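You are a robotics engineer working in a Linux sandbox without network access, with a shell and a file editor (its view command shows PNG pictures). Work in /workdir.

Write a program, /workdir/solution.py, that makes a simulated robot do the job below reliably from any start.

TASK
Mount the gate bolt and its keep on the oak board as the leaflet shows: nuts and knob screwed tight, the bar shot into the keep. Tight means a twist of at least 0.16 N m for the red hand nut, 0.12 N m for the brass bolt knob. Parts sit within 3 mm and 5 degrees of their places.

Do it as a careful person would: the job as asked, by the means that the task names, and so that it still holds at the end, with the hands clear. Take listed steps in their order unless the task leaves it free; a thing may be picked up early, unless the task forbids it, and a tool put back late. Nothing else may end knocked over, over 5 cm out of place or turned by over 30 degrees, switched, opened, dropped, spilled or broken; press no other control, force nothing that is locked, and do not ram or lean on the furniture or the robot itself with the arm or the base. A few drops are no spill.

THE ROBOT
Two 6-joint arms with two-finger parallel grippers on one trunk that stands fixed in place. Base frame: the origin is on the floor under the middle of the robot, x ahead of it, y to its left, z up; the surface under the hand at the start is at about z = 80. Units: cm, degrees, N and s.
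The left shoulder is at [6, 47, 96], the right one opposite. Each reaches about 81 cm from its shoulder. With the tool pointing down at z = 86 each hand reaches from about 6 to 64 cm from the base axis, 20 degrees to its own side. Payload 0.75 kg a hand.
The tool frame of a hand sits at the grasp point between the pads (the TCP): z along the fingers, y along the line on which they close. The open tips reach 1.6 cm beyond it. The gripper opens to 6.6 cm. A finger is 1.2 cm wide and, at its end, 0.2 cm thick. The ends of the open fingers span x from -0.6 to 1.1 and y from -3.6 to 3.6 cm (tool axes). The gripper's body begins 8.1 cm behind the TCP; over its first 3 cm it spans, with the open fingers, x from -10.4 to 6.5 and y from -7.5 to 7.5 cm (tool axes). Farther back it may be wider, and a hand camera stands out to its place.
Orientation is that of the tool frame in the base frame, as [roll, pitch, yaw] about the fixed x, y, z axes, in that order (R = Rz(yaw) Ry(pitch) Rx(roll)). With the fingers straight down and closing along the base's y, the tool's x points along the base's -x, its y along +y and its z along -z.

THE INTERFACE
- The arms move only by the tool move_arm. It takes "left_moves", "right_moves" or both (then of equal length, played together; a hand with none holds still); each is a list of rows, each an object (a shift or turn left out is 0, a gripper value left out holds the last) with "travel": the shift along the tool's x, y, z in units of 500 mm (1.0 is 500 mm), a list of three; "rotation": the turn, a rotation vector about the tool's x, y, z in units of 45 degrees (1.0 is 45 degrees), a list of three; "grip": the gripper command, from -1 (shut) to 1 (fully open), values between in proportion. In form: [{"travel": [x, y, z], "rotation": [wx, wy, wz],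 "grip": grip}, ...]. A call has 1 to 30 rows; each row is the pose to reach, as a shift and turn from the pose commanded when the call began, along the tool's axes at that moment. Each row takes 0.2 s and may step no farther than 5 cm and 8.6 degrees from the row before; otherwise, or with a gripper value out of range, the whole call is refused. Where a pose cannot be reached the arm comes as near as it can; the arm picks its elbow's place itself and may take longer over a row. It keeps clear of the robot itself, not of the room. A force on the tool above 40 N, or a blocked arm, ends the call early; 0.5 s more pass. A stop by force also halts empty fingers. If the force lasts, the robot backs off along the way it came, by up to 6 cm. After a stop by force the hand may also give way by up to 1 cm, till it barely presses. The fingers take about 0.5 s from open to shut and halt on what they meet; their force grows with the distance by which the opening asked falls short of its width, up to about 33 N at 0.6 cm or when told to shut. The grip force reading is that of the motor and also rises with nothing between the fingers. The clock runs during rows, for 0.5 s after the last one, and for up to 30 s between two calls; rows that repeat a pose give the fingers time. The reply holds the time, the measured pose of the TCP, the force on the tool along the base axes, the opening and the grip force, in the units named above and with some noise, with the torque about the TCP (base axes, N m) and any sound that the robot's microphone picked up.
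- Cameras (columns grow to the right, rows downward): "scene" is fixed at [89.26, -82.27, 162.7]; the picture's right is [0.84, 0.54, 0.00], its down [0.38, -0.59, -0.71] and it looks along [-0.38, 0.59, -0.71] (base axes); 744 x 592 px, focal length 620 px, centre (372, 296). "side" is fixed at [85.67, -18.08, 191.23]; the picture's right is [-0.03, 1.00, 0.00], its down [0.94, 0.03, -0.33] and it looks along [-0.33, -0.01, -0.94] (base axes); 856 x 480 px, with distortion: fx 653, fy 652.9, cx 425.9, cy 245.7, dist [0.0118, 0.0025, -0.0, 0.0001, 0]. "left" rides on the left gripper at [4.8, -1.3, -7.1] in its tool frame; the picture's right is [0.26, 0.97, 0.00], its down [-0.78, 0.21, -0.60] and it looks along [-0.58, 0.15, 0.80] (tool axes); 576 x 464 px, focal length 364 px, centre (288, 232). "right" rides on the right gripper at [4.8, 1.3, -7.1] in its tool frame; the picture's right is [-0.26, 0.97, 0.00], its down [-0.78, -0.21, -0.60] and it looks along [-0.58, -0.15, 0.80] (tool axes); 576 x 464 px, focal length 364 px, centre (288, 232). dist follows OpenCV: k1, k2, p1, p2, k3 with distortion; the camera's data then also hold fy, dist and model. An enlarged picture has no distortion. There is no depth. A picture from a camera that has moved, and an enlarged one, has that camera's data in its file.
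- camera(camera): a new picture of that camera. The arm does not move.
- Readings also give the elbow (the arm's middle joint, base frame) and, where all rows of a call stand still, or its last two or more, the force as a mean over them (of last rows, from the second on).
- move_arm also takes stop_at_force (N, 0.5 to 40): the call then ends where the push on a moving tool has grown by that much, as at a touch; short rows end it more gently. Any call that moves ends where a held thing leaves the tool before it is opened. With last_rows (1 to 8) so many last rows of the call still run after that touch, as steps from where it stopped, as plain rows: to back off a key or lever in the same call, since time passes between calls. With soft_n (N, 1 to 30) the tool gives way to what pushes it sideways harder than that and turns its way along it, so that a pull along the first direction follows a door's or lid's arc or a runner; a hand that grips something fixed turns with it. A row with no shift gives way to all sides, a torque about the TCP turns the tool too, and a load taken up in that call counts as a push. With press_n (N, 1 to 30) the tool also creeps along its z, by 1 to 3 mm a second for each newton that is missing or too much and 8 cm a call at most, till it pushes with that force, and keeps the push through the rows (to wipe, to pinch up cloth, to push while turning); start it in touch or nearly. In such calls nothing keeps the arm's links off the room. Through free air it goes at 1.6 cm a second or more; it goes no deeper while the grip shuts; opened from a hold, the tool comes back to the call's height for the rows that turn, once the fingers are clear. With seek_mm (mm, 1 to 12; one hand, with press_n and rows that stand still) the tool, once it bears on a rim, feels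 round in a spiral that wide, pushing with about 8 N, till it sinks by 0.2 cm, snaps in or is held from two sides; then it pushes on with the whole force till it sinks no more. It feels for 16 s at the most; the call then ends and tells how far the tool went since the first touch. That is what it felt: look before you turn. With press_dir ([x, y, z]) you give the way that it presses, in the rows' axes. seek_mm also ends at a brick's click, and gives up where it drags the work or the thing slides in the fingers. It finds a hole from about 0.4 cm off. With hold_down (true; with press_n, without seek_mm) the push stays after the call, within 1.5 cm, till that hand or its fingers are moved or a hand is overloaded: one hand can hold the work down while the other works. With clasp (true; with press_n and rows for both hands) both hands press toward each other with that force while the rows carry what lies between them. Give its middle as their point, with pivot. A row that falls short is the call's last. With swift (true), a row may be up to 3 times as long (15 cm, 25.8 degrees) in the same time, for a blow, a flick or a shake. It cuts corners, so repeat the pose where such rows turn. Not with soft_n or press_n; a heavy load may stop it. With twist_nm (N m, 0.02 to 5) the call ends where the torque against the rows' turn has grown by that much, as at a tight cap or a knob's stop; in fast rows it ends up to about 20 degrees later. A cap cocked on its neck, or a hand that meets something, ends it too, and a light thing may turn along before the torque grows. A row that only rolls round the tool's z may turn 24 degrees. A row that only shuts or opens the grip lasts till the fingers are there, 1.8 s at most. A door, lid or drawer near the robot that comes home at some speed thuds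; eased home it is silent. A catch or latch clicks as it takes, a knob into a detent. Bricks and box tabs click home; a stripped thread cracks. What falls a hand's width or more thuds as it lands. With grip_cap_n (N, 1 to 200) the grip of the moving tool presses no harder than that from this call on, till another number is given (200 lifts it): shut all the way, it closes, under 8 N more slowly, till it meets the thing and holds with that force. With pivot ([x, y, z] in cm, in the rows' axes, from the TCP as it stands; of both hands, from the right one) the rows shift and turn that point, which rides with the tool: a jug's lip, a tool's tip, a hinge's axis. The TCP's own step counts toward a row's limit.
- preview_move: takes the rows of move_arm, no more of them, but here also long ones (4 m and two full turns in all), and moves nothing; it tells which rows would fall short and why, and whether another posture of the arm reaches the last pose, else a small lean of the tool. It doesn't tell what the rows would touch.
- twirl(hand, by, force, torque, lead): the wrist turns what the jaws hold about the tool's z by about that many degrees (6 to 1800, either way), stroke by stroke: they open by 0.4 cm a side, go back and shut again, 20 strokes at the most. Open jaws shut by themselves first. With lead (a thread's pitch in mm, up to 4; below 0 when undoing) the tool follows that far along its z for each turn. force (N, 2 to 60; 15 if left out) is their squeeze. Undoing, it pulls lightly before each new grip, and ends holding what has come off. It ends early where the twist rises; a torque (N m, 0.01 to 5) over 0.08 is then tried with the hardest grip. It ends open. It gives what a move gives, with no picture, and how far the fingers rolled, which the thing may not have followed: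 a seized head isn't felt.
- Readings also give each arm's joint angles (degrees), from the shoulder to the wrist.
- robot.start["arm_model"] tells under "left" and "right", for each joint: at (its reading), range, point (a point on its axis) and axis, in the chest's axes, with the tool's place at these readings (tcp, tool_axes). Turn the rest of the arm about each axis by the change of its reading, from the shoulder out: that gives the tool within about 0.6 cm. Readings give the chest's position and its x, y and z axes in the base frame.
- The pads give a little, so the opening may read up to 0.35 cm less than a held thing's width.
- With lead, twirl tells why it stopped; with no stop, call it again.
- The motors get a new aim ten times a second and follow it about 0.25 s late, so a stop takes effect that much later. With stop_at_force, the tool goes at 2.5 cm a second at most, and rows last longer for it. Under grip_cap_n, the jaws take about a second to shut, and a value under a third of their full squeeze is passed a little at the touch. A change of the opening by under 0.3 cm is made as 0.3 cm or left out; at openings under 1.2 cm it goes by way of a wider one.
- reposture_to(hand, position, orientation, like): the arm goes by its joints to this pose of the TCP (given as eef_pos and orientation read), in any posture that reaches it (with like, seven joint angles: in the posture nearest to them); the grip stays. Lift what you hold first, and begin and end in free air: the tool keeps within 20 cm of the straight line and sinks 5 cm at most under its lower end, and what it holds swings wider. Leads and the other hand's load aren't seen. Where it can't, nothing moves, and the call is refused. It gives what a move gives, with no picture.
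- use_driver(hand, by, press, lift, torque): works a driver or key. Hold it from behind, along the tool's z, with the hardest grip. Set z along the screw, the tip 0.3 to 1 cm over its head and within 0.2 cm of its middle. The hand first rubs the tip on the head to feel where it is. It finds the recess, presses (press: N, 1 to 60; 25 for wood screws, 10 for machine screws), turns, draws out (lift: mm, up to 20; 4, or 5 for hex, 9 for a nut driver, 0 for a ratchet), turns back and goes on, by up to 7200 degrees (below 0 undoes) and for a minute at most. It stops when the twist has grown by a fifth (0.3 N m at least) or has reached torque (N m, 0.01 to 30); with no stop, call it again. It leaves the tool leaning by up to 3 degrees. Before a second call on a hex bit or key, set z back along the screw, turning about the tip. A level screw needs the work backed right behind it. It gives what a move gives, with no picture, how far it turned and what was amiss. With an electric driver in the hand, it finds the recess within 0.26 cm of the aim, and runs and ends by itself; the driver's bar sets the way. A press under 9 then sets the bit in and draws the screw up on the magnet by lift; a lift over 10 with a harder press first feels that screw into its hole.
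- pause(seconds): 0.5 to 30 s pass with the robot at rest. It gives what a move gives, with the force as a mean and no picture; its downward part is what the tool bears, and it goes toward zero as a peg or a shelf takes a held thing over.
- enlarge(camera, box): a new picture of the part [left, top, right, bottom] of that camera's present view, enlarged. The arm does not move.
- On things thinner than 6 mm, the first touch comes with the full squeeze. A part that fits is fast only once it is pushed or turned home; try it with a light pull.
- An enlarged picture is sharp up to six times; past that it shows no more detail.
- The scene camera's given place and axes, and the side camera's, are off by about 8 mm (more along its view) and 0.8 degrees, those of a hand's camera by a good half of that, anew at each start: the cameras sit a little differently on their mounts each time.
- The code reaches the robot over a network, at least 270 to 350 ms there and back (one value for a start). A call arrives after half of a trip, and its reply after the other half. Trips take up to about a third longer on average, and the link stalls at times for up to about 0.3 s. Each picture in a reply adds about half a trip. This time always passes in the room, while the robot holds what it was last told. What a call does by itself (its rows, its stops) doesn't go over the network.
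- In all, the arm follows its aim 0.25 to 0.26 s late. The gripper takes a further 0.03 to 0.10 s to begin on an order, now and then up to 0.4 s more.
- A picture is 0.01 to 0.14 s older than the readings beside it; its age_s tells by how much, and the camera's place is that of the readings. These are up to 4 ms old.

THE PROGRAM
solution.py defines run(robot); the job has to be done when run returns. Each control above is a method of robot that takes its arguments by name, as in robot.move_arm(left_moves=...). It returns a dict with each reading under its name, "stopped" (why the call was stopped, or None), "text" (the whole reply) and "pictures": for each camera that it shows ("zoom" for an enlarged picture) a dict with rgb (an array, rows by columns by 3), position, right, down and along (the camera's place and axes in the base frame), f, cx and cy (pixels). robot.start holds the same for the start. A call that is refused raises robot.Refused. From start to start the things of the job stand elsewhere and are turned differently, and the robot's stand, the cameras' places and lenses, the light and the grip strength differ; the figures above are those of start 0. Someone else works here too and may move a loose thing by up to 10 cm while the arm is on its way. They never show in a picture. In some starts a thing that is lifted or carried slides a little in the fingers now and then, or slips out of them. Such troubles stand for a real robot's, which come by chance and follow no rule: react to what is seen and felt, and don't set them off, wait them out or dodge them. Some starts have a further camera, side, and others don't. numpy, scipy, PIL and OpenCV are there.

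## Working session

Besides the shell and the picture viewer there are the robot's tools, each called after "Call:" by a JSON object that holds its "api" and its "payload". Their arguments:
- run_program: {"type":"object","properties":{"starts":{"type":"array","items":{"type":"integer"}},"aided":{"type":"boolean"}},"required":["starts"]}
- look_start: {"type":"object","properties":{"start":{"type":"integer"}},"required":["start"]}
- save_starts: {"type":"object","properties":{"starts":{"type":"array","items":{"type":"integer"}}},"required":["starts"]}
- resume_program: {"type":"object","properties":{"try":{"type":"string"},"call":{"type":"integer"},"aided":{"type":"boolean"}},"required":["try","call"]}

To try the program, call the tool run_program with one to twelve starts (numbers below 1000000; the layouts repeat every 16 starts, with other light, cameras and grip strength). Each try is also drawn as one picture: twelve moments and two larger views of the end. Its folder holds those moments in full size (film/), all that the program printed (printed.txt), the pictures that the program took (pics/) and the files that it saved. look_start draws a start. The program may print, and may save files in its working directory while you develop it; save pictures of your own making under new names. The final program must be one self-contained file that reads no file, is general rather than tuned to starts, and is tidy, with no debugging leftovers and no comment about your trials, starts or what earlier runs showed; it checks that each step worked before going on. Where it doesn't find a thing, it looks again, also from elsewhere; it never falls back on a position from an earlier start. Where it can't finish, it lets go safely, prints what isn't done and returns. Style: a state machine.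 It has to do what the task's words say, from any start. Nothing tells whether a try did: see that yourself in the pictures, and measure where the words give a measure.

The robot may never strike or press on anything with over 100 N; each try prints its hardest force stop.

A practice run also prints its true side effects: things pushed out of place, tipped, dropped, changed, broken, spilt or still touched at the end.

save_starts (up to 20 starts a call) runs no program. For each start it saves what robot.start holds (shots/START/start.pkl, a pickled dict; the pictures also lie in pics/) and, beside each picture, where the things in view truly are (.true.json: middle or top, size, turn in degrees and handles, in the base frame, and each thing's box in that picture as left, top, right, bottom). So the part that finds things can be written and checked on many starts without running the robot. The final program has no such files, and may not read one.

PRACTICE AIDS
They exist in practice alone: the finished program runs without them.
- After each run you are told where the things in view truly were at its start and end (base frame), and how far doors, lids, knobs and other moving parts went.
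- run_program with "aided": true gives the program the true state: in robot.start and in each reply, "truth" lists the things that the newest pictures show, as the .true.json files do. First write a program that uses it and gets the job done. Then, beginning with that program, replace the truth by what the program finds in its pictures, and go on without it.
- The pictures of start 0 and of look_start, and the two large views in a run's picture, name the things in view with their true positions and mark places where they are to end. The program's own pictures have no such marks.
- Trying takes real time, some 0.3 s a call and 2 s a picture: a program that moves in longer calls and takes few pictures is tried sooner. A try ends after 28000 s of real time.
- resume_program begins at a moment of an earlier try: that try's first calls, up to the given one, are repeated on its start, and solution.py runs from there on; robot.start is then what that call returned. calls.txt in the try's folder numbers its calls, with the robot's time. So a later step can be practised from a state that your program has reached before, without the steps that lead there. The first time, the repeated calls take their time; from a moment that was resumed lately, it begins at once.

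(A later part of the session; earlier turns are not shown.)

```bash
cd /workdir; cat dev/src/70_hands.py
```

```text
# ---------------------------------------------------------------- handling

# Where each hand looks from: x, y to its own side, z, yaw to its own side, lean.
OUTLOOKS = [(17, 24, 112, 0, 0), (18, 4, 111, -10, 0), (31, 2, 107, -20, 0), (30, 12, 107, 55, 0), (40, 8, 105, 0, 12),
            (42, 22, 110, 0, 8), (30, 18, 111, 0, 0), (40, 35, 110, 0, 8), (26, 36, 112, 20, 0)]
CLOSE_SPANS = 0.5, 0.35, 0.25, 0.16, 0.1


class Hands:
    """Both arms at work over the bench."""

    def __init__(self, robot, bench):
        self.robot, self.bench, self.arms = robot, bench, [Arm(robot, side) for side in ("right", "left")]
        self.scene = View(robot.start["pictures"]["scene"])

    def other(self, arm):
        return self.arms[1 - self.arms.index(arm)]

    def room(self, arm, but=None, clutter=()):
        other = self.other(arm)
        held = Thing(other.held.kind, other.load).boxes if other.held else []
        return Room([*self.bench.boxes(but), *held, *clutter], other.bulk(other.q, other.width))

    def travel(self, arm, T):
        """Swings the arm to a pose, rising on the way as far as it takes to clear all things."""
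        arm.realign()
        room, t = self.room(arm, clutter=self.bench.clutter()), np.linspace(0, 1, 25)[:, None]
        line = arm.q + t * (arm.joints_for(T) - arm.q)
        hump = np.sin(np.pi / 2 * np.minimum(1, 4 * np.minimum(t, 1 - t))) * [0, -1, 0, 0, 1, 0]
        P = arm.held.corners if arm.held else PAD[None]
        load = np.vstack([np.c_[P.mean(0) + k * (P - P.mean(0)), np.zeros(len(P))] for k in (1, 0.6, 0.2)])
        way = t[:, 0] * (np.linalg.norm(T[:3, 3] - arm.T[:3, 3]) + np.ptp(line[:, 5]) / 8)
        routes = []
        for rise in (0, 3, 6, 10, 15, 22):
            route = np.clip(line + rise * hump, arm.chain.low + 0.5, arm.chain.high - 0.5)
            gaps = np.array([room.gaps(np.vstack([arm.bulk(q, arm.width), placed(arm.chain.forward(q), load)])).min()
                             for q in route])
            needed = np.minimum(2.5, np.minimum(gaps[0] + 0.3 * way, gaps[-1] + 0.3 * way[::-1]) - 0.3)
            routes.append(((needed - gaps).max(), route))
            if routes[-1][0] <= 0:
                break
        path = arm.paced(min(routes, key=lambda r: r[0])[1], 2.4 if arm.held else 3.2)
        arm.follow(path + path[-1:])

    def park(self, arm):
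        T = pointing_down((15, 30 * arm.sign, 113))
        if np.linalg.norm(arm.miss(T)) > 8:
            self.travel(arm, T)

    def look_round(self, variation, calibrate=False):
        """Pictures of the whole bench from both hands; each variation looks from other places."""
        views, k = [], variation % 4
        for arm in self.arms:
            self.park(arm)
        for arm in self.arms:
            if arm.opening < arm.WIDEST:
                arm.jaws(arm.WIDEST)
            for i, (x, y, z, yaw, lean) in enumerate(OUTLOOKS[:9 if arm.sign > 0 or variation else 7]):
                y, z, yaw = y + (0, 3, 1, 5)[k], z - (0, 1, 4, 2)[k], yaw + (0, 20, -20, 40)[k]
                self.travel(arm, pose(rot(-lean * Y), (x, y * arm.sign, z)) @ pointing_down((0, 0, 0), yaw * arm.sign))
                if calibrate and i >= 2 and arm.mount is arm.given_mount:
                    measure_mount(arm)
                views.append(arm.look())
            self.park(arm)
        for view in views:
            view.arm.mask_fingers(view)
        return views, min(measure_joints(self.arms, views))

    def cover_load(self, arm, view):
        for part in arm.held.boxes if arm.held else []:
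            signs = ROD_CORNERS if arm.held.kind in ROUND else BOX_CORNERS
            view.cover(corners([part], view.T @ inv(arm.mount), signs), 0.008 * view.f)
        return view

    def vantage(self, arm, T, points, heights=(3, 5)):
        """A pose near T from which the camera sees these points past the fingers and what they hold."""
        room, lens, options = self.room(arm), arm.lens, []
        across = unit(T[:3, 1] * [1, 1, 0])
        for x, y, z in itertools.product((0, -2.5, 2.5, 5), (0, -4, 4, -7, 7), heights):
            A = shift(x * np.cross(across, -Z) + y * across + z * Z) @ T
            lens.T, lens.width = A @ arm.mount, arm.width
            arm.mask_fingers(lens)
            hidden = 1 - self.cover_load(arm, lens).shows(points).mean()
            options.append((10 * hidden + 0.3 * np.linalg.norm([x, y, z]), A))
        return cheapest([cost for cost, _ in options], lambda i: (
            options[i][0] + 0.3 * strain(arm, options[i][1], arm.width, room, 0.0), options[i][1]))[1]

    def glance(self, arm, points):
        """The hand's whole view, and an enlarged one of these points on the oak board."""
        return [self.cover_load(arm, view) for view in (arm.look(), arm.look(apply(self.bench.oak.T, points), 1.5))]

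    def sight_oak(self, arm, points, but=None):
        """Measures the oak board's pose, most exactly near these points on it; returns the pictures.
        Its height and its level are changed only as far as the pictures plainly show them."""
        oak, views = self.bench.oak, self.glance(arm, points)
        sights, frame = [(self.bench.assembly(but), view) for view in views], shift(np.mean(points, 0))
        level = pose(swing(oak.T[:3, 2], Z) @ oak.T[:3, :3], apply(oak.T, frame[:3, 3])) @ inv(frame)
        firm, loose = (1, 1, 0.01, 0.06, 0.06, 3), (1, 1, 0.3, 0.6, 0.6, 3)
        fits = [fit(sights, oak.T, sigma, spans, level, frame)
                for sigma in (firm, loose) for spans in (CLOSE_SPANS, (1.2, 0.8) + CLOSE_SPANS)]
        T, share = surest(fits[:2] + [(T, share - 0.04) for T, share in fits[2:]])
        if share < 0.4:
            raise Setback("the oak board is not where it was")
        oak.T = T
        return views

    def sight_marks(self, views, marks, but=None):
        """Shifts the oak board's pose a little, until it is where the pictures show it: as a whole, and then
        what lies close to these marks."""
        oak, sigma, frame = self.bench.oak, (0.12, 0.12, 0.01, 0.01, 0.01, 0.8), shift(np.mean(marks, 0))
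        for near in (None, marks):
            sights = [(self.bench.assembly(but, near), view) for view in views]
            T, share = fit(sights, oak.T, sigma, CLOSE_SPANS[1:] + (0.07,), frame=frame)
            if share > 0.4:
                oak.T = T

    def sight_held(self, arm):
        """Measures how the part sits in the fingers."""
        held = arm.held
        if abs(arm.width - arm.grip.width + 0.12) > 0.33:
            raise Setback(f"the {arm.side} hand has no proper hold on the {held.kind.name}")
        view = arm.look(apply(arm.T, held.corners))
        view.T, frame = arm.mount, inv(held.T) @ shift(PAD)
        shape = held.kind.detailed if arm.grip.use == MOUNT else held.kind.shape
        sigma, last = (0.4, 0.08, 0.3, 4 if arm.grip.width > 5 else 1.5, 6, 1.5), held.T
        if held.kind is BAR:  # its shiny faces show too little of their depth and their roll
            sigma, last = (0.3, 0.015, 0.03, 0.05, 0.7, 0.3), gripped(BAR, held.T)

        def from_slip(x=0, z=0, tilt=0):
            T, share = fit([(shape, view)], shift(PAD + [x, 0, z]) @ turn(tilt * Y) @ shift(-PAD) @ last, sigma,
                           CLOSE_SPANS, frame=frame)
            return T, share - 0.08 * bool(x or z or tilt)

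        T, share = from_slip()
        if share < held.kind.sure:
            T, share = surest([(T, share)] + [from_slip(*slip) for slip in
                                              itertools.product((-0.6, 0, 0.6), (0, 0.5), (-14, 0, 14))])
        if share < 0.7 * held.kind.sure:
            raise Setback(f"the {held.kind.name} is not seen in the {arm.side} hand")
        held.T = T
        return view

    def overview(self, arm, shifts):
        """A picture from the fixed camera, and the oak board's pose in it, sought at these shifts from the known."""
        oak, half = self.bench.oak, self.scene.size / 8
        middle = np.clip(self.scene.project(apply(oak.T, -5 * X)), half, self.scene.size - half)
        box = [int(round(v)) for v in np.r_[middle - half, middle + half]]
        view = View(self.robot.enlarge(camera="scene", box=box)["pictures"]["zoom"])
        view.T = self.scene.T
        arm.mask_fingers(view, own=False)
        sights, sigma = [(self.bench.assembly("bar"), view)], (1, 1, 0.01, 0.01, 0.01, 2)
        T, share = surest(fit(sights, oak.T @ shift(*xy, 0), sigma, (1.2, 0.8) + CLOSE_SPANS[:4]) for xy in shifts)
        if share < 0.4:
            raise Setback("the fixed camera does not show the oak board")
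        return view, flat(T, oak.T)

    def align_scene(self, arm):
        """Sets the fixed camera's pose so that it sees the oak board where the arm knows it to be."""
        _, T = self.overview(arm, itertools.product((0, -1.7, 1.7), repeat=2))
        self.scene.T = self.bench.oak.T @ inv(T) @ self.scene.T

    def watch_bar(self, arm):
        """Sets the oak board's pose by the bar in the hand, as the fixed camera shows the two.
        The bar's ends are mostly hidden, so along its length the arm's readings count."""
        oak, sigma = self.bench.oak, (0.01, 0.3, 0.01, 0.01, 0.01, 0.5)
        view, seen = self.overview(arm, ((0, 0), (1.2, 0)))
        oak.T = seen
        T, share = surest(self.bench.fit_part("bar", BAR, arm.load @ shift(aside * Y), [view], sigma, CLOSE_SPANS[1:])
                          for aside in (0, -0.4, 0.4))
        if share > 0.45:
            D = inv(arm.load) @ flat(T, arm.load)
            oak.T = flat(arm.load @ inv(pose(D[:3, :3], D[1, 3] * Y)) @ inv(arm.load) @ seen, seen)
        if (inv(oak.T) @ arm.load)[0, 3] > GATES[0] + 0.9:  # the guide holds the two in line
            oak.T = oak.T @ shift(0, -apply(inv(arm.load) @ oak.T, [REAR_GUIDE + 1, 0, BAR_Z])[1], 0)
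        self.scene.T = oak.T @ inv(seen) @ self.scene.T

    def close_in(self, arm, T, grip, force=200):
        """Brings the open fingers the last short way to the pose T and shuts them."""
        near = T @ shift(0, 0, -0.8)
        if np.linalg.norm(arm.miss(T, PAD)[:3]) > 1.2:
            arm.slide_to(near, 0.8)
            arm.settle(near, PAD, T[:3, 2], 0.08, 0.4)
        arm.slide_to(T, 0.4, learn=False)
        if np.linalg.norm(arm.miss(T, PAD)[:3]) > 0.12:
            arm.trim(T, PAD, T[:3, 2], 0.05)
        if np.linalg.norm(arm.miss(T, PAD)[:3]) > 0.4:
            arm.settle(T, PAD, T[:3, 2], 0.2)
        arm.jaws(0, force)
        if abs(arm.width - grip.width + 0.12) > 0.33:
            raise Setback(f"the {arm.side} hand closed to {arm.width:.1f} cm, not on {grip.width:.1f} cm")

    def grasp(self, arm, thing, pick, view, lying):
        """Takes a part of which a first picture has been taken from behind the grip."""
        kind = thing.kind
        arm.slide_to(thing.T @ pick.T @ shift(0, 0, -2.5))
        views = [view, arm.look(thing.corners)]
        T, share = fit([(kind.shape, v) for v in views], thing.T, 0.5 * np.array(kind.sigma), CLOSE_SPANS)
        if share < 0.75 * kind.sure:
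            raise Setback(f"the {kind.name} is not where it was")
        thing.T = levelled(kind, alike(kind, T, thing.T)) if lying else alike(kind, T, thing.T)
        target = thing.T @ pick.T
        self.close_in(arm, target, pick.grip)
        arm.held, arm.grip = Thing(kind, gripped(kind, inv(arm.T) @ thing.T)), pick.grip

    def let_go(self, arm, gap=1.4, back=4.0):
        arm.held = None
        arm.jaws(arm.width + gap)
        self.back_off(arm, back)

    def back_off(self, arm, back):
        """Draws the hand back along the fingers, as far as the arm reaches."""
        for share in (1, 0.6, 0.3):
            T = arm.T @ shift(0, 0, -back * share)
            if arm.chain.solve(T, 1.0) is not None:
                return arm.slide_to(T)

    def set_down(self, arm, spot):
        """Puts the held part down loose; returns it as it then lies."""
        self.travel(arm, shift(0, 0, 3) @ spot @ inv(arm.held.T))
        self.sight_held(arm)
        thing, T = Thing(arm.held.kind, spot), spot @ inv(arm.held.T)
        arm.slide_to(shift(0, 0, 0.6) @ T)
        for depth in (0.25, 0.55):
            arm.slide_to(shift(0, 0, -depth) @ T, 0.3, learn=False)
            if arm.miss(shift(0, 0, -depth) @ T, PAD)[2] < -0.2:
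                break
        thing.T = levelled(thing.kind, arm.load)
        self.bench.loose.append(thing)
        self.let_go(arm)

    def lower(self, arm, goal, entry, depth):
        """Lowers the held part over its goal till it is that deep past the entry; true if it is seen to get there.
        If it bears on the rim, it feels round in a spiral."""
        def at(height, aside=0j):
            return shift(aside.real, aside.imag, height) @ goal @ inv(arm.held.T)

        def sunk():
            self.sight_held(arm)
            return arm.load[2, 3] - goal[2, 3] < entry - 0.4 * depth

        arm.slide_to(at(entry + 0.35), 0.8)
        arm.settle(at(entry + 0.27), arm.held.T[:3, 3], within=0.04, slack=0.15)
        arm.slide_to(at(entry - depth - 0.25), 0.2, learn=False)
        if sunk():
            return True
        if angle(arm.load[:3, 2], Z) > (5 if arm.held.kind in ROUND else 12):
            return False
        turns = np.linspace(0, 3, 27)
        spiral = 0.28 * np.minimum(turns / 2.5, (3 - turns) / 0.5) * np.exp(2j * np.pi * turns)
        heights = entry - np.interp(turns, (0, 2.5, 3), (0.2, 0.35, depth + 0.25))
        arm.follow([arm.joints_for(at(*step)) for step in zip(heights, spiral)], False)
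        return sunk()

    def sight_move(self, arm, marks, move, but=None):
        """How much of a move that the hand has just made the oak board has gone along with."""
        oak, frame = self.bench.oak.T, shift(np.mean(marks, 0))
        sights = [(self.bench.assembly(but), view) for view in self.glance(arm, marks)]
        sigma = np.r_[0.05 + 0.2 * np.abs(move @ oak[:3, :3]), 0.3, 0.3, 0.5]
        T, _ = surest([fit(sights, shift(part * move) @ oak, sigma, CLOSE_SPANS[2:], frame=frame)
                       for part in (0, 0.35, 0.7)])
        return ((T - oak) @ frame)[:3, 3]

    def is_fast(self, arm, marks):
        """Tries the held part with a light pull. The oak board may come up with it, so the pictures have to tell."""
        self.sight_marks(self.glance(arm, marks), marks)
        rest = arm.T
        arm.slide_to(shift(0, 0, 0.9) @ rest, 0.25, learn=False)
        rise = (arm.T - rest)[:3, 3]
        fast = (rise - self.sight_move(arm, marks, rise))[2] < 0.35
        if fast:
            arm.slide_to(rest, 0.3, learn=False)
        return fast

    def is_down(self, arm, goal):
        """Presses the held part lightly onto its goal; true if it is seen to get there."""
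        arm.slide_to(shift(0, 0, -0.15) @ goal @ inv(arm.held.T), 0.3, learn=False)
        self.sight_held(arm)
        return arm.load[2, 3] - goal[2, 3] < 0.6

    def wind(self, arm, T, degrees, press):
        """Turns a gripped part, now at T, clockwise by that much; true if it met its seat on the way."""
        G, angles = inv(T) @ arm.T, np.linspace(2, degrees, int(degrees / 8) + 2)
        for leg in np.array_split(angles, len(angles) // 31 + 1):
            path = [arm.joints_for(T @ shift(0, 0, -press - PITCH * a / 360) @ turn(-a * Z) @ G) for a in leg]
            if arm.follow(path, False, twist_nm=0.07) or arm.twist > 0.13:
                return True
        return False
```

```bash
cd /workdir; cat dev/src/50_find.py dev/src/20_shape.py | head -c 29000
```

```text
# ---------------------------------------------------------------- finding things

def box(lo, hi, T=np.eye(4)):
    """A box as the pose of its middle and its half sizes."""
    return T @ shift(np.add(lo, hi) / 2), np.subtract(hi, lo) / 2


def rod(radius, lo, hi):
    return box((-radius, -radius, lo), (radius, radius, hi))


BOX_CORNERS = np.array(list(itertools.product((-1, 1), repeat=3)))
ROD_CORNERS = np.array([rot(yaw * Z) @ [1.03, 0, z] for yaw in range(0, 360, 30) for z in (-1, 1)])


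def corners(boxes, T=np.eye(4), signs=BOX_CORNERS):
    return np.vstack([apply(T @ middle, signs * half) for middle, half in boxes])


def fitting_boxes(half, guides):
    return [box((-half, -2.9, 0), (half, 2.9, SHEET))] + [
        box((x - 1, -GUIDE_OUT, 0), (x + 1, GUIDE_OUT, GUIDE_TOP)) for x in guides]


@dataclass(eq=False)
class Kind:
    """What a thing looks like, and how it is searched for."""
    name: str
    shape: Shape
    boxes: list
    colour: str
    rests: list  # the poses in which it may lie on a level, the usual one first
    height: float  # at which its outline is seen from above
    yaws: range
    scale: float  # of the search, in points a cm
    sigma: tuple
    sure: float  # the share of its edges that has to be found
    weight: float = 0.0
    detailed: Shape = None  # its shape once it is known which way up it is

    def __post_init__(self):
        self.detailed = self.detailed or self.shape


ABOUT = [np.eye(4), turn(180 * Z)]
OAK = Kind("oak board", oak_board(), [box((-10.5, -5, -OAK_TOP), (10.5, 5, 0))], "pale",
           [shift(0, 0, OAK_TOP) @ T for T in ABOUT], OAK_TOP, range(0, 180, 4), 3, (1, 1, 0.3, 0.3, 0.3, 3), 0.5)
TRAY = Kind("parts board", parts_board(),
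            [box((-16.5, -8.5, -0.9), (16.5, 8.5, 0))] + [box(*stand) for stand in TRAY_STANDS], "pale",
            [shift(0, 0, 0.9) @ T for T in ABOUT], 0.9, range(0, 180, 3), 2, (1, 1, 0.01, 0.01, 0.01, 3), 0.45)
LEAFLET = Kind("leaflet", leaflet(),
               [box((-21, 0, 0), (21, 0.4, LEAFLET_PANEL), pose(LEAFLET_SLOPE, (0, -9.65, 0))),
                box((-21, -9.65, 0), (21, 9.65, 0.3))], "bright",
               [np.eye(4)], 0.2, range(-120, -59, 4), 1.5, (3, 3, 0.1, 0.2, 0.2, 4), 0.55)
PLATE = Kind("bolt plate", fitting(6.5, (-5, 5), ((-1, 2), (1, -2))), fitting_boxes(6.5, (-5, 5)), "black",
             [shift(0, 0, 1.1), shift(0, 0, 0.2)], 1.5, range(0, 180, 6), 4, (1, 1, 1, 9, 9, 4), 0.62, 2.1)
KEEP = Kind("keep", fitting(1.5, (0,), ((0, 2), (0, -2))), fitting_boxes(1.5, (0,)), "black",
            [shift(0, 0, 0.9), shift(0, 0, 0.1)], 1.3, range(0, 180, 10), 5, (1, 1, 1, 12, 12, 6), 0.62, 0.6)
BAR = Kind("bar", steel_bar(False), [box((-8.5, -0.65, -0.65), (8.5, 0.65, 0.65))], "bright",
           [shift(0, 0, 0.8), shift(0, 0, 1.9)], 1.8, range(0, 180, 3), 5, (1, 1, 1, 0.1, 6, 3), 0.62, 2.2,
           steel_bar(True))
NUT = Kind("nut", hand_nut(), [rod(0.65, 0, 1.8), rod(1.19, 1.8, 2.8)], "red",
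           [shift(0, 0, 0.4), shift(0, 0, 3.2) @ turn(180 * X)]
           + [turn(yaw * Z) @ shift(-1.7, 0, 1.0) @ turn(73 * Y) for yaw in range(0, 360, 45)],
           2.4, range(1), 5, (1, 1, 1, 5, 0.2, 0.01), 0.6)
KNOB = Kind("knob", knob(), [rod(0.3, 0, 0.7), rod(0.55, 0.7, 3.2), rod(1.25, 3.2, 4.7)], "brass",
            [shift(-3, 0, 1.3) @ turn(90 * Y), shift(-3, 0, 0.7) @ turn(76 * Y)], 1.3, range(0, 360, 10), 6,
            (0.6, 1, 1, 6, 2, 0.01), 0.42, 0.7)


@dataclass(eq=False)
class Thing:
    kind: Kind
    T: np.ndarray

    @property
    def corners(self):
        return corners(self.kind.boxes, self.T)

    @property
    def middle(self):
        return (self.corners.min(0) + self.corners.max(0)) / 2

    @property
    def boxes(self):
        return [(self.T @ middle, half) for middle, half in self.kind.boxes]


def edge_field(image):
    """Edges as vectors of twice their angle, so that it doesn't count which side is the brighter one."""
    g = cv2.Sobel(image, -1, 1, 0) + 1j * cv2.Sobel(image, -1, 0, 1)
    return (g * g).reshape(*image.shape[:2], -1).sum(2)


def colour_map(view, colour):
    """How well each pixel of a picture matches a named colour; light is judged against the wood in it."""
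    if not view.colours:
        R, G, B = np.moveaxis(cv2.GaussianBlur(view.rgb.astype("f4"), (0, 0), 0.7), 2, 0)
        warm, red = (R - B) / (R + B + 20), ramp((R - G) / (R + G + 20), 0.22, 0.32) * ramp(B / (G + 1), 0.6, 0.8)
        light, grey = G / np.median(np.r_[G[warm > 0.25], 150]), ramp(np.abs(warm), 0.2, 0.1)
        golden = cv2.erode(ramp(warm, 0.12, 0.22) * ramp(G / (R + 1), 0.55, 0.65), np.ones((3, 3)))
        glinting = ramp(np.sqrt(np.abs(edge_field(np.log(G + 40)))), 0.2, 0.9)
        maps = dict(black=grey * ramp(light, 1.1, 0.7), bright=grey * ramp(light, 0.55, 0.8), red=red,
                    pale=ramp(warm, 0.12, 0.18) * ramp(warm, 0.4, 0.32), brass=golden * glinting,
                    table=ramp(warm, 0.2, 0.3) * (1 - red))
        view.colours = {name: (255 * value).astype("u1") for name, value in maps.items()}
    return view.colours[colour]


def plan_view(views, colour, grid):
    """The colour and the edges of all pictures on one level grid; steep, near pictures count most."""
    total, shade, edges = np.full(grid.shape[:2], 1e-3), 0, 0
    for view in views:
        uv = np.clip(view.project(grid), -5, 5000).astype("f4")
        height = view.T[2, 3] - grid[0, 0, 2]
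        weight = (height / np.linalg.norm(grid - view.T[:3, 3], axis=2)) ** 8 * (30 / height) ** 2
        weight *= cv2.erode(view.shows(grid).astype("u1"), np.ones((3, 3)))
        field = edge_field(np.log(view.sample(uv) + 60))
        total, edges = total + weight, edges + weight * field / (np.abs(field) + 0.6)
        shade = shade + weight * cv2.remap(colour_map(view, colour), uv, None, cv2.INTER_LINEAR) / 255
    return (shade / total).astype("f4"), edges / total


def footprint(boxes, T, scale, margin=1.5):
    """The boxes at that pose as seen from above: a square mask round the origin."""
    half = int((np.linalg.norm(corners(boxes, T)[:, :2], axis=1).max() + margin) * scale)
    mask = np.zeros((2 * half + 1,) * 2, "u1")
    for part in boxes:
        outline = corners([part], T)[:, :2] * scale + half
        cv2.fillConvexPoly(mask, cv2.convexHull((16 * outline).astype("i4")), 255, cv2.LINE_AA, 4)
    return cv2.erode(mask, np.ones((2, 2))).astype("f4") / 255


def under(boxes, grid, margin):
    """Which points of a level grid lie under or over these boxes."""
    mask = np.zeros(grid.shape[:2], "u1")
    scale = 1 / (grid[0, 1, 0] - grid[0, 0, 0])
    for middle, half in boxes:
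        outline = (corners([(middle, half + margin)])[:, :2] - grid[0, 0, :2]) * scale
        cv2.fillConvexPoly(mask, cv2.convexHull((16 * outline).astype("i4")), 1, shift=4)
    return mask > 0


def likely_places(kind, views, region, level, count, taken=()):
    """Where a thing's outline best matches the view from above: poses on that level, with their scores."""
    grid = level_grid(*region, level + kind.height, kind.scale)
    shade, edges = plan_view(views, kind.colour, grid)
    scores = []
    for yaw in kind.yaws:
        body = footprint(kind.boxes, turn(yaw * Z) @ kind.rests[0], kind.scale)
        rim = cv2.dilate(body, np.ones((2 * int(max(2, kind.scale)) + 1,) * 2)) - body
        outline = edge_field(cv2.GaussianBlur(body, (0, 0), 0.6))
        outline /= np.abs(outline).sum()
        layers = (shade, body / body.sum() - 0.7 * rim / rim.sum()), (edges.real, outline.real), (
            edges.imag, outline.imag)
        scores.append(sum(cv2.filter2D(image.astype("f4"), -1, pattern, borderType=cv2.BORDER_CONSTANT)
                          for image, pattern in layers))
    score, best = np.max(scores, 0), np.argmax(scores, 0)
    score[under(taken, grid, 0.1)] = -1
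    places = []
    for _ in range(count):
        at = np.unravel_index(score.argmax(), score.shape)
        if score[at] > 0.3:
            places.append((pose(rot(kind.yaws[best[at]] * Z), (*grid[at][:2], level)), score[at]))
        score[np.linalg.norm(grid - grid[at], axis=2) < 2.0] = -1
    return places


def examine(kind, T, views, shape=None):
    """Fits a thing to the pictures that show it best; its share is judged in each of them by itself."""
    P = corners(kind.boxes, T)
    worth = [view.shows(P).mean() ** 2 * view.f / np.linalg.norm(P.mean(0) - view.T[:3, 3]) ** 2 for view in views]
    sights = [(shape or kind.shape, views[i]) for i in np.argsort(worth)[::-1][:4] if worth[i] > 0.2 * max(worth)]
    T, _ = fit(sights, T, kind.sigma, np.array([1.0, 0.7, 0.5, 0.35, 0.25]) * kind.sigma[1])
    shares = [fit([sight], T, np.minimum(kind.sigma, [0.2] * 3 + [1] * 3), (0.3, 0.2))[1] for sight in sights]
    return T, np.mean(shares or [0])


def identify(kind, poses, views):
    """The best fit from these starting poses; the first of them has the benefit of the doubt."""
    tries = [examine(kind, T, views) for T in poses]
    return tries[np.argmax([share - 0.03 * bool(i) for i, (_, share) in enumerate(tries)])]


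def search(kind, views, region, level, taken=(), count=3):
    """The likeliest pose of a thing in a region, and the share of its edges that the pictures show."""
    found = []
    for place, score in likely_places(kind, views, region, level, count, taken):
        T, share = identify(kind, [place @ rest for rest in kind.rests], views)
        if share > kind.sure:
            found.append((score + share, T, share))
    return max(found, key=lambda f: f[0])[1:] if found else (None, 0.0)


UNSEEN = 0.15


def hole_depth(bar, views):
    """How much darker than the rest the middle of the bar's z face is; UNSEEN if no picture shows it."""
    line = apply(bar, np.c_[np.linspace(-2, 2, 41), np.zeros(41), np.full(41, 0.65)])
    dips, weights = [UNSEEN], [1.0]
    for view in views:
        to_eye = view.T[:3, 3] - line[20]
        size = unit(to_eye) @ bar[:3, 2] * view.f / np.linalg.norm(to_eye)
        if size > 3 and view.shows(line[10:31]).all():
            own, _ = fit([(BAR.shape, view)], bar, (0.01, 0.3, 0.3, 0.1, 1, 1), (0.4, 0.25))
            light = view.sample(view.project(apply(own @ inv(bar), line))[None])[0, :, 1]
            dips.append(1 - (light[13:28].min() + 10) / (np.percentile(light, 40) + 10))
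            weights.append(min(size, 12) ** 2 / 9)
    return np.average(dips, weights=weights)


def hole_up(bar, views):
    """The bar's pose, rolled so that its z comes out of the face with the hole."""
    return max((bar @ turn(90 * quarter * X) for quarter in range(4)), key=lambda T: hole_depth(T, views))


class Bench:
    """What is known about the things on the table."""

    def __init__(self):
        self.oak = self.tray = self.leaflet = None
        self.loose, self.mounted = [], {}  # mounted: name -> Thing with its pose on the oak board
        self.grid = level_grid((14, -50), (70, 54), TABLE, 2)
        self.table, self.front = np.zeros(self.grid.shape[:2], bool), 14.0

    def on_oak(self, name):
        return Thing(self.mounted[name].kind, self.oak.T @ self.mounted[name].T)

    def things(self, but=None):
        """All things but one, which may also be given by its name on the oak board."""
        free = [thing for thing in (self.oak, self.tray, self.leaflet, *self.loose) if thing and thing is not but]
        return free + [self.on_oak(name) for name in self.mounted if name != but]

    def boxes(self, but=None):
        return [part for thing in self.things(but) for part in thing.boxes]

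    def ground(self, but=None):
        """For each point of the grid, how high over the table a part would rest; where none may, far higher."""
        height = np.where(self.table | under([] if but is None else but.boxes, self.grid, 1.5), 0, 9).astype("f4")
        if self.tray:
            height[under(self.tray.boxes[:1], self.grid, 1.0)] = 0
            height[under(self.tray.boxes[:1], self.grid, 0.0)] = 0.9
            height[under(self.tray.boxes[1:], self.grid, 0.1)] = 1.75
        for thing in self.things(but):
            if thing is not self.tray:
                height[under(thing.boxes, self.grid, 1.3)] = 9
        height[self.grid[..., 0] < self.front + 2] = 9
        return height

    def clutter(self):
        """Boxes round what else stands on the table, of which nothing is known but that it isn't wood."""
        strange = ~self.table & ~under(self.boxes(), self.grid, 2.5) & (self.grid[..., 0] > self.front + 2)
        outlines, _ = cv2.findContours(strange.astype("u1"), cv2.RETR_EXTERNAL, cv2.CHAIN_APPROX_SIMPLE)
        rectangles = [cv2.minAreaRect(outline) for outline in outlines if cv2.contourArea(outline) > 12]
        return [(pose(rot(yaw * Z), self.grid[0, 0] + [x / 2, y / 2, 0]), np.array([a / 4, b / 4, 3.5]))
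                for (x, y), (a, b), yaw in rectangles]

    def assembly(self, but=None, marks=None):
        """The shape of the oak board with what is mounted on it; one part may be left in only to hide the rest."""
        parts = {name: (thing.kind.detailed, thing.T) for name, thing in self.mounted.items()}
        screens = [parts.pop(but)] if but in parts else []
        return Group([(OAK.shape, np.eye(4)), *parts.values()], screens, marks)

    def fit_part(self, name, kind, T, views, sigma, spans):
        """Fits a part that the oak board and the other parts on it partly hide."""
        screens = [(shape, inv(T) @ self.oak.T @ place) for shape, place in self.assembly(name).members]
        return fit([(Group([(kind.detailed, np.eye(4))], screens), view) for view in views], T, sigma, spans)

    def refit(self, name, views, sigma, spans):
        """Measures anew where on the oak board a mounted part is; returns the share of its edges that were found."""
        part = self.mounted[name]
        T, share = self.fit_part(name, part.kind, self.oak.T @ part.T, views, sigma, spans)
        if share > 0.8 * part.kind.sure:
            part.T = inv(self.oak.T) @ T
        return share

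    def survey(self, views, wanted):
        """Finds the boards, the leaflet and the loose parts of the wanted kinds; returns what it missed."""
        wood = plan_view(views, "table", self.grid)[0] > 0.6
        self.front = self.grid[0, np.argmax(wood[40:-40].mean(0) > 0.5), 0]
        self.table = cv2.morphologyEx(wood.astype("u1"), cv2.MORPH_CLOSE, np.ones((2, 2))) > 0
        region = (self.front - 3, -50), (70, 54)
        T = self.find_oak(views, region)
        if T is None:
            return [OAK]
        self.oak = Thing(OAK, T)
        T, _ = search(TRAY, views, region, TABLE)
        self.tray = self.tray if T is None else Thing(TRAY, T)
        T, _ = search(LEAFLET, views, ((self.front - 1, -90), (75, 90)), TABLE, count=4)
        self.leaflet = self.leaflet if T is None else Thing(LEAFLET, T)
        self.loose, missed = [], []
        for kind in wanted:
            thing = self.find(kind, views, region)
            if thing:
                self.loose.append(thing)
            else:
                missed.append(kind)
        return missed

    def find_oak(self, views, region):
        """The oak board's pose: by its own outline, by the plate on it, or where it was last seen."""
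        poses = [place @ rest for place, _ in likely_places(OAK, views, region, TABLE, 3) for rest in OAK.rests]
        if PLATE.name in self.mounted:
            poses += [place @ spin @ shift(-PLATE_X, 0, 0) for spin in ABOUT
                      for place, _ in likely_places(PLATE, views, region, TABLE + OAK_TOP, 1)]
        finds = [examine(OAK, T, views, self.assembly()) for T in poses]
        if self.oak:
            T, share = examine(OAK, self.oak.T, views, self.assembly())
            finds.append((T, share + 0.12 * (np.linalg.norm(difference(T, self.oak.T)[:2]) < 1)))
        T, share = surest(finds)
        return T if share > OAK.sure else None

    def find(self, kind, views, region, but=None):
        """A loose part that is not yet known: on the table, or else on the oak board."""
        known = [thing for thing in self.things(but) if thing.kind not in (OAK, TRAY, LEAFLET)]
        taken = [part for thing in known if thing.kind.colour == kind.colour for part in thing.boxes]
        beside = self.oak.boxes + (self.leaflet.boxes if self.leaflet else [])
        T, _ = search(kind, views, region, TABLE, taken + beside, 2 if kind is NUT else 4)
        if T is None:
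            near = self.oak.corners[:, :2]
            T, _ = search(kind, views, (near.min(0) - 4, near.max(0) + 4), TABLE + OAK_TOP, taken)
        if T is None:
            return None
        return Thing(kind, hole_up(T, views) if kind is BAR else levelled(kind, T))


# ---------------------------------------------------------------- shapes, and fitting them to pictures

# A material is told from its surroundings by one mix of R, G and B that is higher inside it.
ANY, BLACK, RED, STEEL, SHADE = range(5)
SIGHT_LINE = np.r_[0.1:1:0.1, 1:4.5:0.2][:, None]
MIX = np.array([[0, 0, 0], [-1, 0, 0.6], [1, -2, 1], [-0.35, 0, 1], [-0.6, -0.3, 0]], float)


class Shape:
    """The edges of a rigid thing, with enough of its volume to tell which of them a camera sees."""

    def __init__(self, step):
        self.step, self.rows, self.limbs, self.boxes, self.rounds = step, [], [], [], []

    def edge(self, a, b, n1, n2, kind=ANY, smooth=False, weight=1.0, face=False):
        a, b = np.array(a, float), np.array(b, float)
        length = np.linalg.norm(b - a)
        count = max(1, round(length / self.step))
        weight *= min(1.0, length / self.step)
        for t in (np.arange(count) + 0.5) / count:
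            self.rows.append([*(a + t * (b - a)), *((b - a) / length), *n1, *n2, kind, smooth, weight, face])

    def prism(self, outline, lo, hi, kind, axes=(0, 1, 2), weights=(1.0, 1.0), face=False):
        """An anticlockwise outline in the first two axes, drawn out along the third."""
        A = np.eye(3)[list(axes)]
        pts = np.array(outline, float) @ A[:2]
        sides = unit(np.roll(pts, -1, 0) - pts)
        normals = np.cross(sides, A[2])
        for i, a in enumerate(pts):
            b = pts[(i + 1) % len(pts)]
            if weights[0]:
                self.edge(a + lo * A[2], b + lo * A[2], -A[2], normals[i], kind, weight=weights[0])
            self.edge(a + hi * A[2], b + hi * A[2], A[2], normals[i], kind, weight=weights[1], face=face)
            if weights[0]:
                smooth = normals[i] @ normals[i - 1] > 0.5
                self.edge(a + lo * A[2], a + hi * A[2], normals[i - 1], normals[i], kind, smooth, weights[0])

    def ring(self, centre, r, n1, n2, kind, weight=1.0, count=None, face=False, smooth=False):
        """A circle about z; the normals of the faces that meet in it are given as (outward, up)."""
        count = count or max(12, round(2 * np.pi * r / self.step))
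        for t in np.arange(count) * 2 * np.pi / count:
            out, up = np.array([np.cos(t), np.sin(t), 0]), np.array([0, 0, 1.0])
            self.rows.append([*(centre + r * out), -out[1], out[0], 0, *(n1[0] * out + n1[1] * up),
                              *(n2[0] * out + n2[1] * up), kind, smooth, weight, face])

    def lathe(self, xy, profile, kind, weight=1.0, foot=1.0):
        """A turned body; the profile lists (radius, height) from the bottom up."""
        pts = np.array(profile, float)
        sides = unit(np.diff(pts, axis=0))
        normals = np.vstack([[0, -1], sides[:, ::-1] * [1, -1], [0, 1]])
        for i, (r, z) in enumerate(pts):
            if i or foot:
                self.ring(np.array([*xy, z]), r, normals[i], normals[i + 1], kind, weight * (1 if i else foot),
                          smooth=normals[i] @ normals[i + 1] > 0.9)
        for a, b, n in zip(pts, pts[1:], normals[1:]):
            if b[1] > a[1]:
                self.limbs.append((np.array([*xy, 0.0]), a, b, n, kind, weight))
        self.rounds.append((np.array(xy, float), pts))

    def solid(self, lo, hi):
        self.boxes.append((np.array(lo, float), np.array(hi, float)))

    def inside(self, P, margin=0.03):
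        hit = np.zeros(P.shape[:-1], bool)
        for lo, hi in self.boxes:
            hit |= ((P > lo + margin) & (P < hi - margin)).all(-1)
        for xy, pts in self.rounds:
            r = np.interp(P[..., 2], pts[:, 1], pts[:, 0], left=0, right=0)
            hit |= np.hypot(P[..., 0] - xy[0], P[..., 1] - xy[1]) < r - margin
        return hit

    def seen(self, eye):
        """Points of the edges seen from eye: place, tangent, outward direction, material and weight."""
        rows = [np.asarray(self.rows)]
        self.rows = rows[0]
        for origin, a, b, n, kind, weight in self.limbs:
            d = eye - origin
            reach = (a[0] * n[0] - (d[2] - a[1]) * n[1]) / (n[0] * max(np.hypot(*d[:2]), 1e-6))
            if abs(reach) < 1:
                count = max(1, round(np.linalg.norm(b - a) / min(self.step, 0.2)))
                for t in np.arctan2(d[1], d[0]) + np.arccos(reach) * np.array([1, -1]):
                    B = np.array([[np.cos(t), np.sin(t), 0], [0, 0, 1]])
                    normal, look = n @ B, 0.01 * unit(d - a @ B)
                    rows.append([[*(origin + (a + s * (b - a)) @ B), *(unit(b - a) @ B), *(normal + look),
                                  *(normal - look), kind, 1, weight, 0] for s in (np.arange(count) + 0.5) / count])
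        rows = np.vstack(rows)
        to_eye = unit(eye - rows[:, :3])
        f1, f2 = (rows[:, 6:9] * to_eye).sum(1) > 0, (rows[:, 9:12] * to_eye).sum(1) > 0
        keep = (f1 ^ f2) | (f1 & f2 & (rows[:, 13] == 0))
        rows, to_eye, crease, f1 = rows[keep], to_eye[keep], (f1 & f2)[keep], f1[keep]
        line = to_eye[:, None] * SIGHT_LINE
        keep = ~self.inside(rows[:, None, :3] + line).any(1)
        face = (rows[:, 15] > 0) & f1
        inner = ~face & (crease | self.inside(rows[:, None, :3] - line).any(1))
        out = np.where(face[:, None], rows[:, 9:12] - rows[:, 6:9] * (rows[:, 6:9] * rows[:, 9:12]).sum(1)[:, None],
                       rows[:, 6:9] + rows[:, 9:12])
        kind = np.where(inner, ANY, rows[:, 12]).astype(int)
        weight = rows[:, 14] * np.where(inner, 0.4, 1.0)
        return rows[keep, :3], rows[keep, 3:6], out[keep], kind[keep], weight[keep]


class Group:
    """Shapes at given poses that are fitted as one. Screens are further shapes that only hide them;
    if marks are given, only the edges close to these points count."""

    def __init__(self, members, screens=(), marks=None):
        self.members, self.screens, self.marks = list(members), list(screens), marks

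    def seen(self, eye):
        found = []
        for i, (shape, T) in enumerate(self.members):
            P, D, out, kind, weight = shape.seen(apply(inv(T), eye))
            P, free = apply(T, P), np.ones(len(P), bool)
            if self.marks is not None:
                free = np.linalg.norm(P[:, None] - self.marks, axis=2).min(1) < 0.9
            line = P[:, None] + unit(eye - P)[:, None] * SIGHT_LINE
            for other, place in self.members[:i] + self.members[i + 1:] + self.screens:
                free &= ~other.inside(apply(inv(place), line)).any(1)
            found.append([a[free] for a in (P, D @ T[:3, :3].T, out @ T[:3, :3].T, kind, weight)])
        return [np.concatenate(a) for a in zip(*found)]


def rounded(a, b, r):
    turn = np.radians([0, 30, 60, 90])
    return [((a - r) * sx + r * np.cos(t + k * np.pi / 2), (b - r) * sy + r * np.sin(t + k * np.pi / 2))
            for k, (sx, sy) in enumerate([(1, 1), (-1, 1), (-1, -1), (1, -1)]) for t in turn]


SHEET, GUIDE_TOP, GUIDE_OUT, GUIDE_IN, HOLE_Y, HOLE_R = 0.3, 2.0, 0.97, 0.73, 2.0, 0.36


def fitting(half, guides, holes):
    """The bolt plate or the keep: a sheet with holes, under square guides that run along x."""
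    s = Shape(0.25)
    s.prism(rounded(half, 2.9, 0.4), 0, SHEET, BLACK, weights=(0.7, 1.0))
    s.solid([-half + 0.05, -2.85, 0], [half - 0.05, 2.85, SHEET])
    o, i, top, roof = GUIDE_OUT, GUIDE_IN, GUIDE_TOP, GUIDE_TOP - GUIDE_OUT + GUIDE_IN
    arch = [(i, SHEET), (o, SHEET), (o, top - 0.2), (o - 0.06, top - 0.06), (o - 0.2, top), (0.2 - o, top),
            (0.06 - o, top - 0.06), (-o, top - 0.2), (-o, SHEET), (-i, SHEET), (-i, roof), (i, roof)]
    for x in guides:
        s.prism(arch, x - 1, x + 1, BLACK, axes=(1, 2, 0))
        s.solid([x - 1, 0.05 - o, roof], [x + 1, o - 0.05, top])
        s.solid([x - 1, i, 0], [x + 1, o, top - 0.1])
        s.solid([x - 1, -o, 0], [x + 1, -i, top - 0.1])
    for x, y in holes:
        s.ring(np.array([x, y, SHEET]), HOLE_R, (0, 1), (-1, 0), ANY, 1.2)
    return s


OAK_TOP, STUD_TOP, PLATE_X, KEEP_X = 3.6, 1.2, -2.0, 6.7
STUDS = [(PLATE_X - 1, 2), (PLATE_X + 1, -2), (KEEP_X, -2)]
TRAY_STANDS = [((x - a, y - b, 0), (x + a, y + b, 0.85)) for x, y, a, b in (
    (-12, -4.8, 0.35, 1.5), (-2, -4.8, 0.35, 1.5), (-13, 3.1, 0.35, 2.6), (-5, 3.1, 0.35, 2.6), (6.9, -3.3, 1.7, 1.5),
    (2.5, 5, 0.25, 0.25), (8.25, 5, 0.25, 0.25), (14, 5, 0.25, 0.25))]
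LEAFLET_PANEL, LEAFLET_SLOPE = 30.0, rot(-28 * X)


def stud(s, xy, top=STUD_TOP, weight=2.0):
    s.lathe(xy, [(0.3, 0), (0.3, top - 0.12), (0.2, top)], STEEL, weight, foot=0.3)


def oak_board():
    s = Shape(0.4)
    for a, b in ((-10.5, 4.66), (5.06, 10.5)):
        s.solid([a, -5, -OAK_TOP], [b, 5, 0])
        for y in (-4.98, 4.98):
            s.edge((a, y, -0.03), (b, y, -0.03), Z, np.sign(y) * Y)
        for x, side in ((a, -1), (b, 1)):
            s.edge((x, -5, -0.03), (x, 5, -0.03), Z, side * X)
    for xy in STUDS:
        stud(s, xy)
    stud(s, (KEEP_X, 2), 0.9)
    return s


def hand_nut():
    s = Shape(0.15)
    s.lathe((0, 0), [(0.65, 0), (0.65, 1.8), (1.19, 1.8), (1.19, 2.8)], RED, foot=0.7)
    s.ring(np.array([0, 0, 2.8]), 0.32, (0, 1), (-1, 0), ANY)
    return s


def knob():
    s = Shape(0.15)
    s.lathe((0, 0), [(0.2, 0), (0.3, 0.12), (0.3, 0.7), (0.55, 0.7), (0.55, 3.0), (1.25, 3.4), (1.25, 4.3),
                     (1.05, 4.58), (0.6, 4.75), (0.05, 4.8)], ANY)
    return s


def steel_bar(hole):
    s = Shape(0.3)
    h = 0.65
    for k in range(4):
        R = rot([90 * k, 0, 0])
        up, side = R @ [0, 0, 1.0], R @ [0, 1.0, 0]
        s.edge(R @ [-8, h, h], R @ [8, h, h], up, side, ANY)
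        for e in (-1, 1):
            slope = unit(up * 0.5 + [0.24 * e, 0, 0])
            s.edge(R @ [8 * e, -h, h], R @ [8 * e, h, h], up, slope, ANY, weight=1.5)
            s.edge(R @ [8.5 * e, -0.41, 0.41], R @ [8.5 * e, 0.41, 0.41], slope, (e, 0, 0), ANY, weight=3)
    if hole:
        s.ring(h * Z, 0.32, (0, 1), (-1, 0), ANY, 4.0, count=16)
    s.solid([-8, -h, -h], [8, h, h])
    s.solid([-8.5, -0.41, -0.41], [8.5, 0.41, 0.41])
    return s


def parts_board():
    s = Shape(0.6)
    s.prism([(16.5, 8.5), (-16.5, 8.5), (-16.5, -8.5), (16.5, -8.5)], -0.9, 0, ANY, weights=(0, 1.0))
    for lo, hi in TRAY_STANDS:
        s.prism([hi[:2], (lo[0], hi[1]), lo[:2], (hi[0], lo[1])], 0, hi[2], ANY, weights=(0, 2.0))
    return s


def leaflet():
    s = Shape(0.8)
    foot, top = np.array([0, -9.65, 0.1]), np.array([0, -9.65, 0]) + LEAFLET_PANEL * LEAFLET_SLOPE[:, 2]
    front = -LEAFLET_SLOPE[:, 1]
    for side in (-1, 1):
        s.edge(foot + 21 * side * X, top + 21 * side * X, front, side * X)
        s.edge((21 * side, -9.65, 0.2), (21 * side, 9.65, 0.2), Z, side * X)
    s.edge(foot - 21 * X, foot + 21 * X, front, -Z)
    s.edge(top - 21 * X, top + 21 * X, front, Y)
    return s


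def candidates(view, uv, normal, kind, span):
    """Looks across each edge point for steps in colour: the best three, as offsets and strengths."""
    step = max(0.5, span / 12)
    s = np.arange(-span - 2 * step, span + 2.01 * step, step)
    along = normal[:, ::-1] * [1, -1]
    grid, side = uv[:, None] + s[:, None] * normal[:, None], along[:, None] * max(1.2, step)
    strips = view.sample(np.hstack([grid - side, grid, grid + side]), max(0.7, 0.7 * step))
    strip = strips.reshape(len(uv), 3, len(s), 3).mean(1)
    change = strip[:, 2:] - strip[:, :-2]
    level = np.sqrt(strip[:, 1:-1].mean(2) + 25)
    plain = np.linalg.norm(change, axis=2) * 0.5
    strength = np.where(kind[:, None] == ANY, plain, -np.einsum("nsc,nc->ns", change, MIX[kind])) / level
    a, b, c = strength[:, :-2], strength[:, 1:-1], strength[:, 2:]
    peak = np.where((b > a) & (b >= c) & (b > 0), b, 0)
    offset = s[2:-2] + step * 0.5 * (a - c) / np.minimum(a - 2 * b + c, -1e-6)
    best = np.argsort(-peak, axis=1)[:, :3]
    peak, offset = np.take_along_axis(peak, best, 1), np.take_along_axis(offset, best, 1)
    return np.where(peak > 0, offset, 0), peak ** 2 / (peak ** 2 + 0.25) * (peak / (peak[:, :1] + 1e-6)) ** 0.5


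def edge_points(shape, T, view):
    P, D, out, kind, weight = shape.seen(apply(inv(T), view.T[:3, 3]))
    W = apply(T, P)
    uv = view.project(W)
    tangent = view.project(W + 0.01 * D @ T[:3, :3].T) - uv
    normal = unit(tangent[:, ::-1] * [1, -1] + 1e-9)
   
```

```bash
cd /workdir; cat dev/src/50_find.py dev/src/20_shape.py | tail -c +29001
```

```text
 normal *= np.where((normal * (view.project(W + 0.01 * out @ T[:3, :3].T) - uv)).sum(1) < 0, -1, 1)[:, None]
    depth = view.depth(W)
    weight = weight * np.clip(np.linalg.norm(tangent, axis=1) * depth / view.f / 0.007, 0, 1)
    ok = view.shows(W)
    return P[ok], uv[ok], normal[ok], kind[ok], weight[ok], depth[ok]


NUDGES = [nudged(np.eye(4), 1e-3 * e) for e in np.eye(6)]


def fit(sights, T, sigma, spans, prior=None, frame=np.eye(4)):
    """Moves the pose T until a shape's edges lie on the pictures' edges; sights pairs shapes with views.

    sigma (cm and degrees, at and along a frame in the shape) is how far it may stray from the prior pose,
    and spans are how far the edges are sought in each round. Returns the pose and the share of edges found.
    """
    prior = T if prior is None else prior
    R, p = frame[:3, :3], frame[:3, 3]
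    A = np.block([[R.T, np.radians(np.cross(p, R.T))], [np.zeros((3, 3)), R.T]]) / np.asarray(sigma)[:, None]
    stiff, share = A.T @ A, 0.0
    for span in spans:
        parts = []
        for shape, view in sights:
            P, uv, normal, kind, weight, depth = edge_points(shape, T, view)
            if len(P) < 6:
                continue
            scale = view.f / np.median(depth)
            pixels = max(2.5, span * scale)
            offset, strength = candidates(view, uv, normal, kind, pixels)
            J = np.stack([((view.project(apply(T @ step, P)) - uv) * normal).sum(1) * 1e3 for step in NUDGES], 1)
            noise = np.full(len(P), np.hypot(0.4, 0.012 * scale))
            parts.append((J, offset, strength, weight, np.full(len(P), pixels), noise))
        if not parts:
            return T, 0.0
        J, offset, strength, weight, pixels, noise = (np.concatenate(a) for a in zip(*parts))
        away = inv(T) @ prior
        x0, x = np.r_[away[:3, 3], rotvec(away[:3, :3])], np.zeros(6)
        for width in (0.7, 0.5, 0.4, 0.3, 0.22, 0.16, 0.16):
            tolerance = np.maximum(width * pixels, 1.3 * noise)
            miss = offset - (J @ x)[:, None]
            like = strength * np.exp(-0.5 * (miss / tolerance[:, None]) ** 2)
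            total = like.sum(1) + 1e-9
            w = weight * total / (total + 0.15) / np.maximum(tolerance, noise) ** 2
            H = J.T @ (J * w[:, None]) + stiff
            x = x + np.linalg.solve(H, J.T @ (w * (like * miss).sum(1) / total) + stiff @ (x0 - x))
        T = nudged(T, x)
        near = strength * np.exp(-0.5 * ((offset - (J @ x)[:, None]) / (2.5 * noise[:, None])) ** 2)
        share = near.max(1) @ weight / weight.sum()
    return T, share


def surest(fits):
    return max(fits, key=lambda found: found[1], default=(None, 0.0))


FINGER_TIP = 1.6
PAD = np.array([0.33, 0, FINGER_TIP])  # midway between the fingertips, in the tool's frame


def finger_corners(side, width, length):
    """The four corners of a finger's section at that distance from its tip, in the tool's frame."""
    x0, x1 = -0.163 - 0.367 * length, 0.83 + 0.189 * length
    y0, y1 = width / 2 + 0.1 * length, width / 2 + 0.147 + 0.455 * length
    return np.array([[x, side * y, FINGER_TIP - length] for x, y in ((x0, y0), (x1, y0), (x1, y1), (x0, y1))])


def fingers(width):
    s = Shape(0.12)
    for side in (-1, 1):
        tip, root = finger_corners(side, width, 0), finger_corners(side, width, 4.0)
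        normals = unit(np.cross(np.roll(tip, -1, 0) - tip, tip - root)) * side
        for i in range(4):
            s.edge(tip[i], root[i], normals[i - 1], normals[i], BLACK, weight=0.4)
            s.edge(tip[i], tip[(i + 1) % 4], (0, 0, 1), normals[i], BLACK, weight=2.0)
    return s


@functools.cache
def hand_balls(opening, sign, lengths=(0.45, 1.1, 2, 3.2, 4.5, 6)):
    """The hand's bulk as balls (x, y, z, radius) in the tool's frame."""
    balls = [[*p, 0] for side in (-1, 1) for length in lengths for p in finger_corners(side, opening, length)]
    for side in (-1, 1):
        balls += [[0, side * (opening / 2 + 2.2), -6.5, 2.2], [0, side * 2.8, -9.3, 2.7],
                  [-0.5, side * 5.7, -9.3, 2.2], [0.5, side * 5.7, -9.3, 2.2], [-8.3, side * 0.8, -10.4, 2.9]]
    return np.array(balls + [[-4.5, 0, -11.3, 2.9], [5.5, -1.3 * sign, -7.9, 1.6], [0, 0, -13, 3.7], [0, 0, -17, 3.5]])


def placed(T, balls):
    return np.c_[apply(T, balls[:, :3]), balls[:, 3]]


def apart(a, b):
    """How far each of the balls a is from the nearest of the balls b."""
    return (np.linalg.norm(a[:, None, :3] - b[:, :3], axis=2) - b[:, 3]).min(1) - a[:, 3]
```

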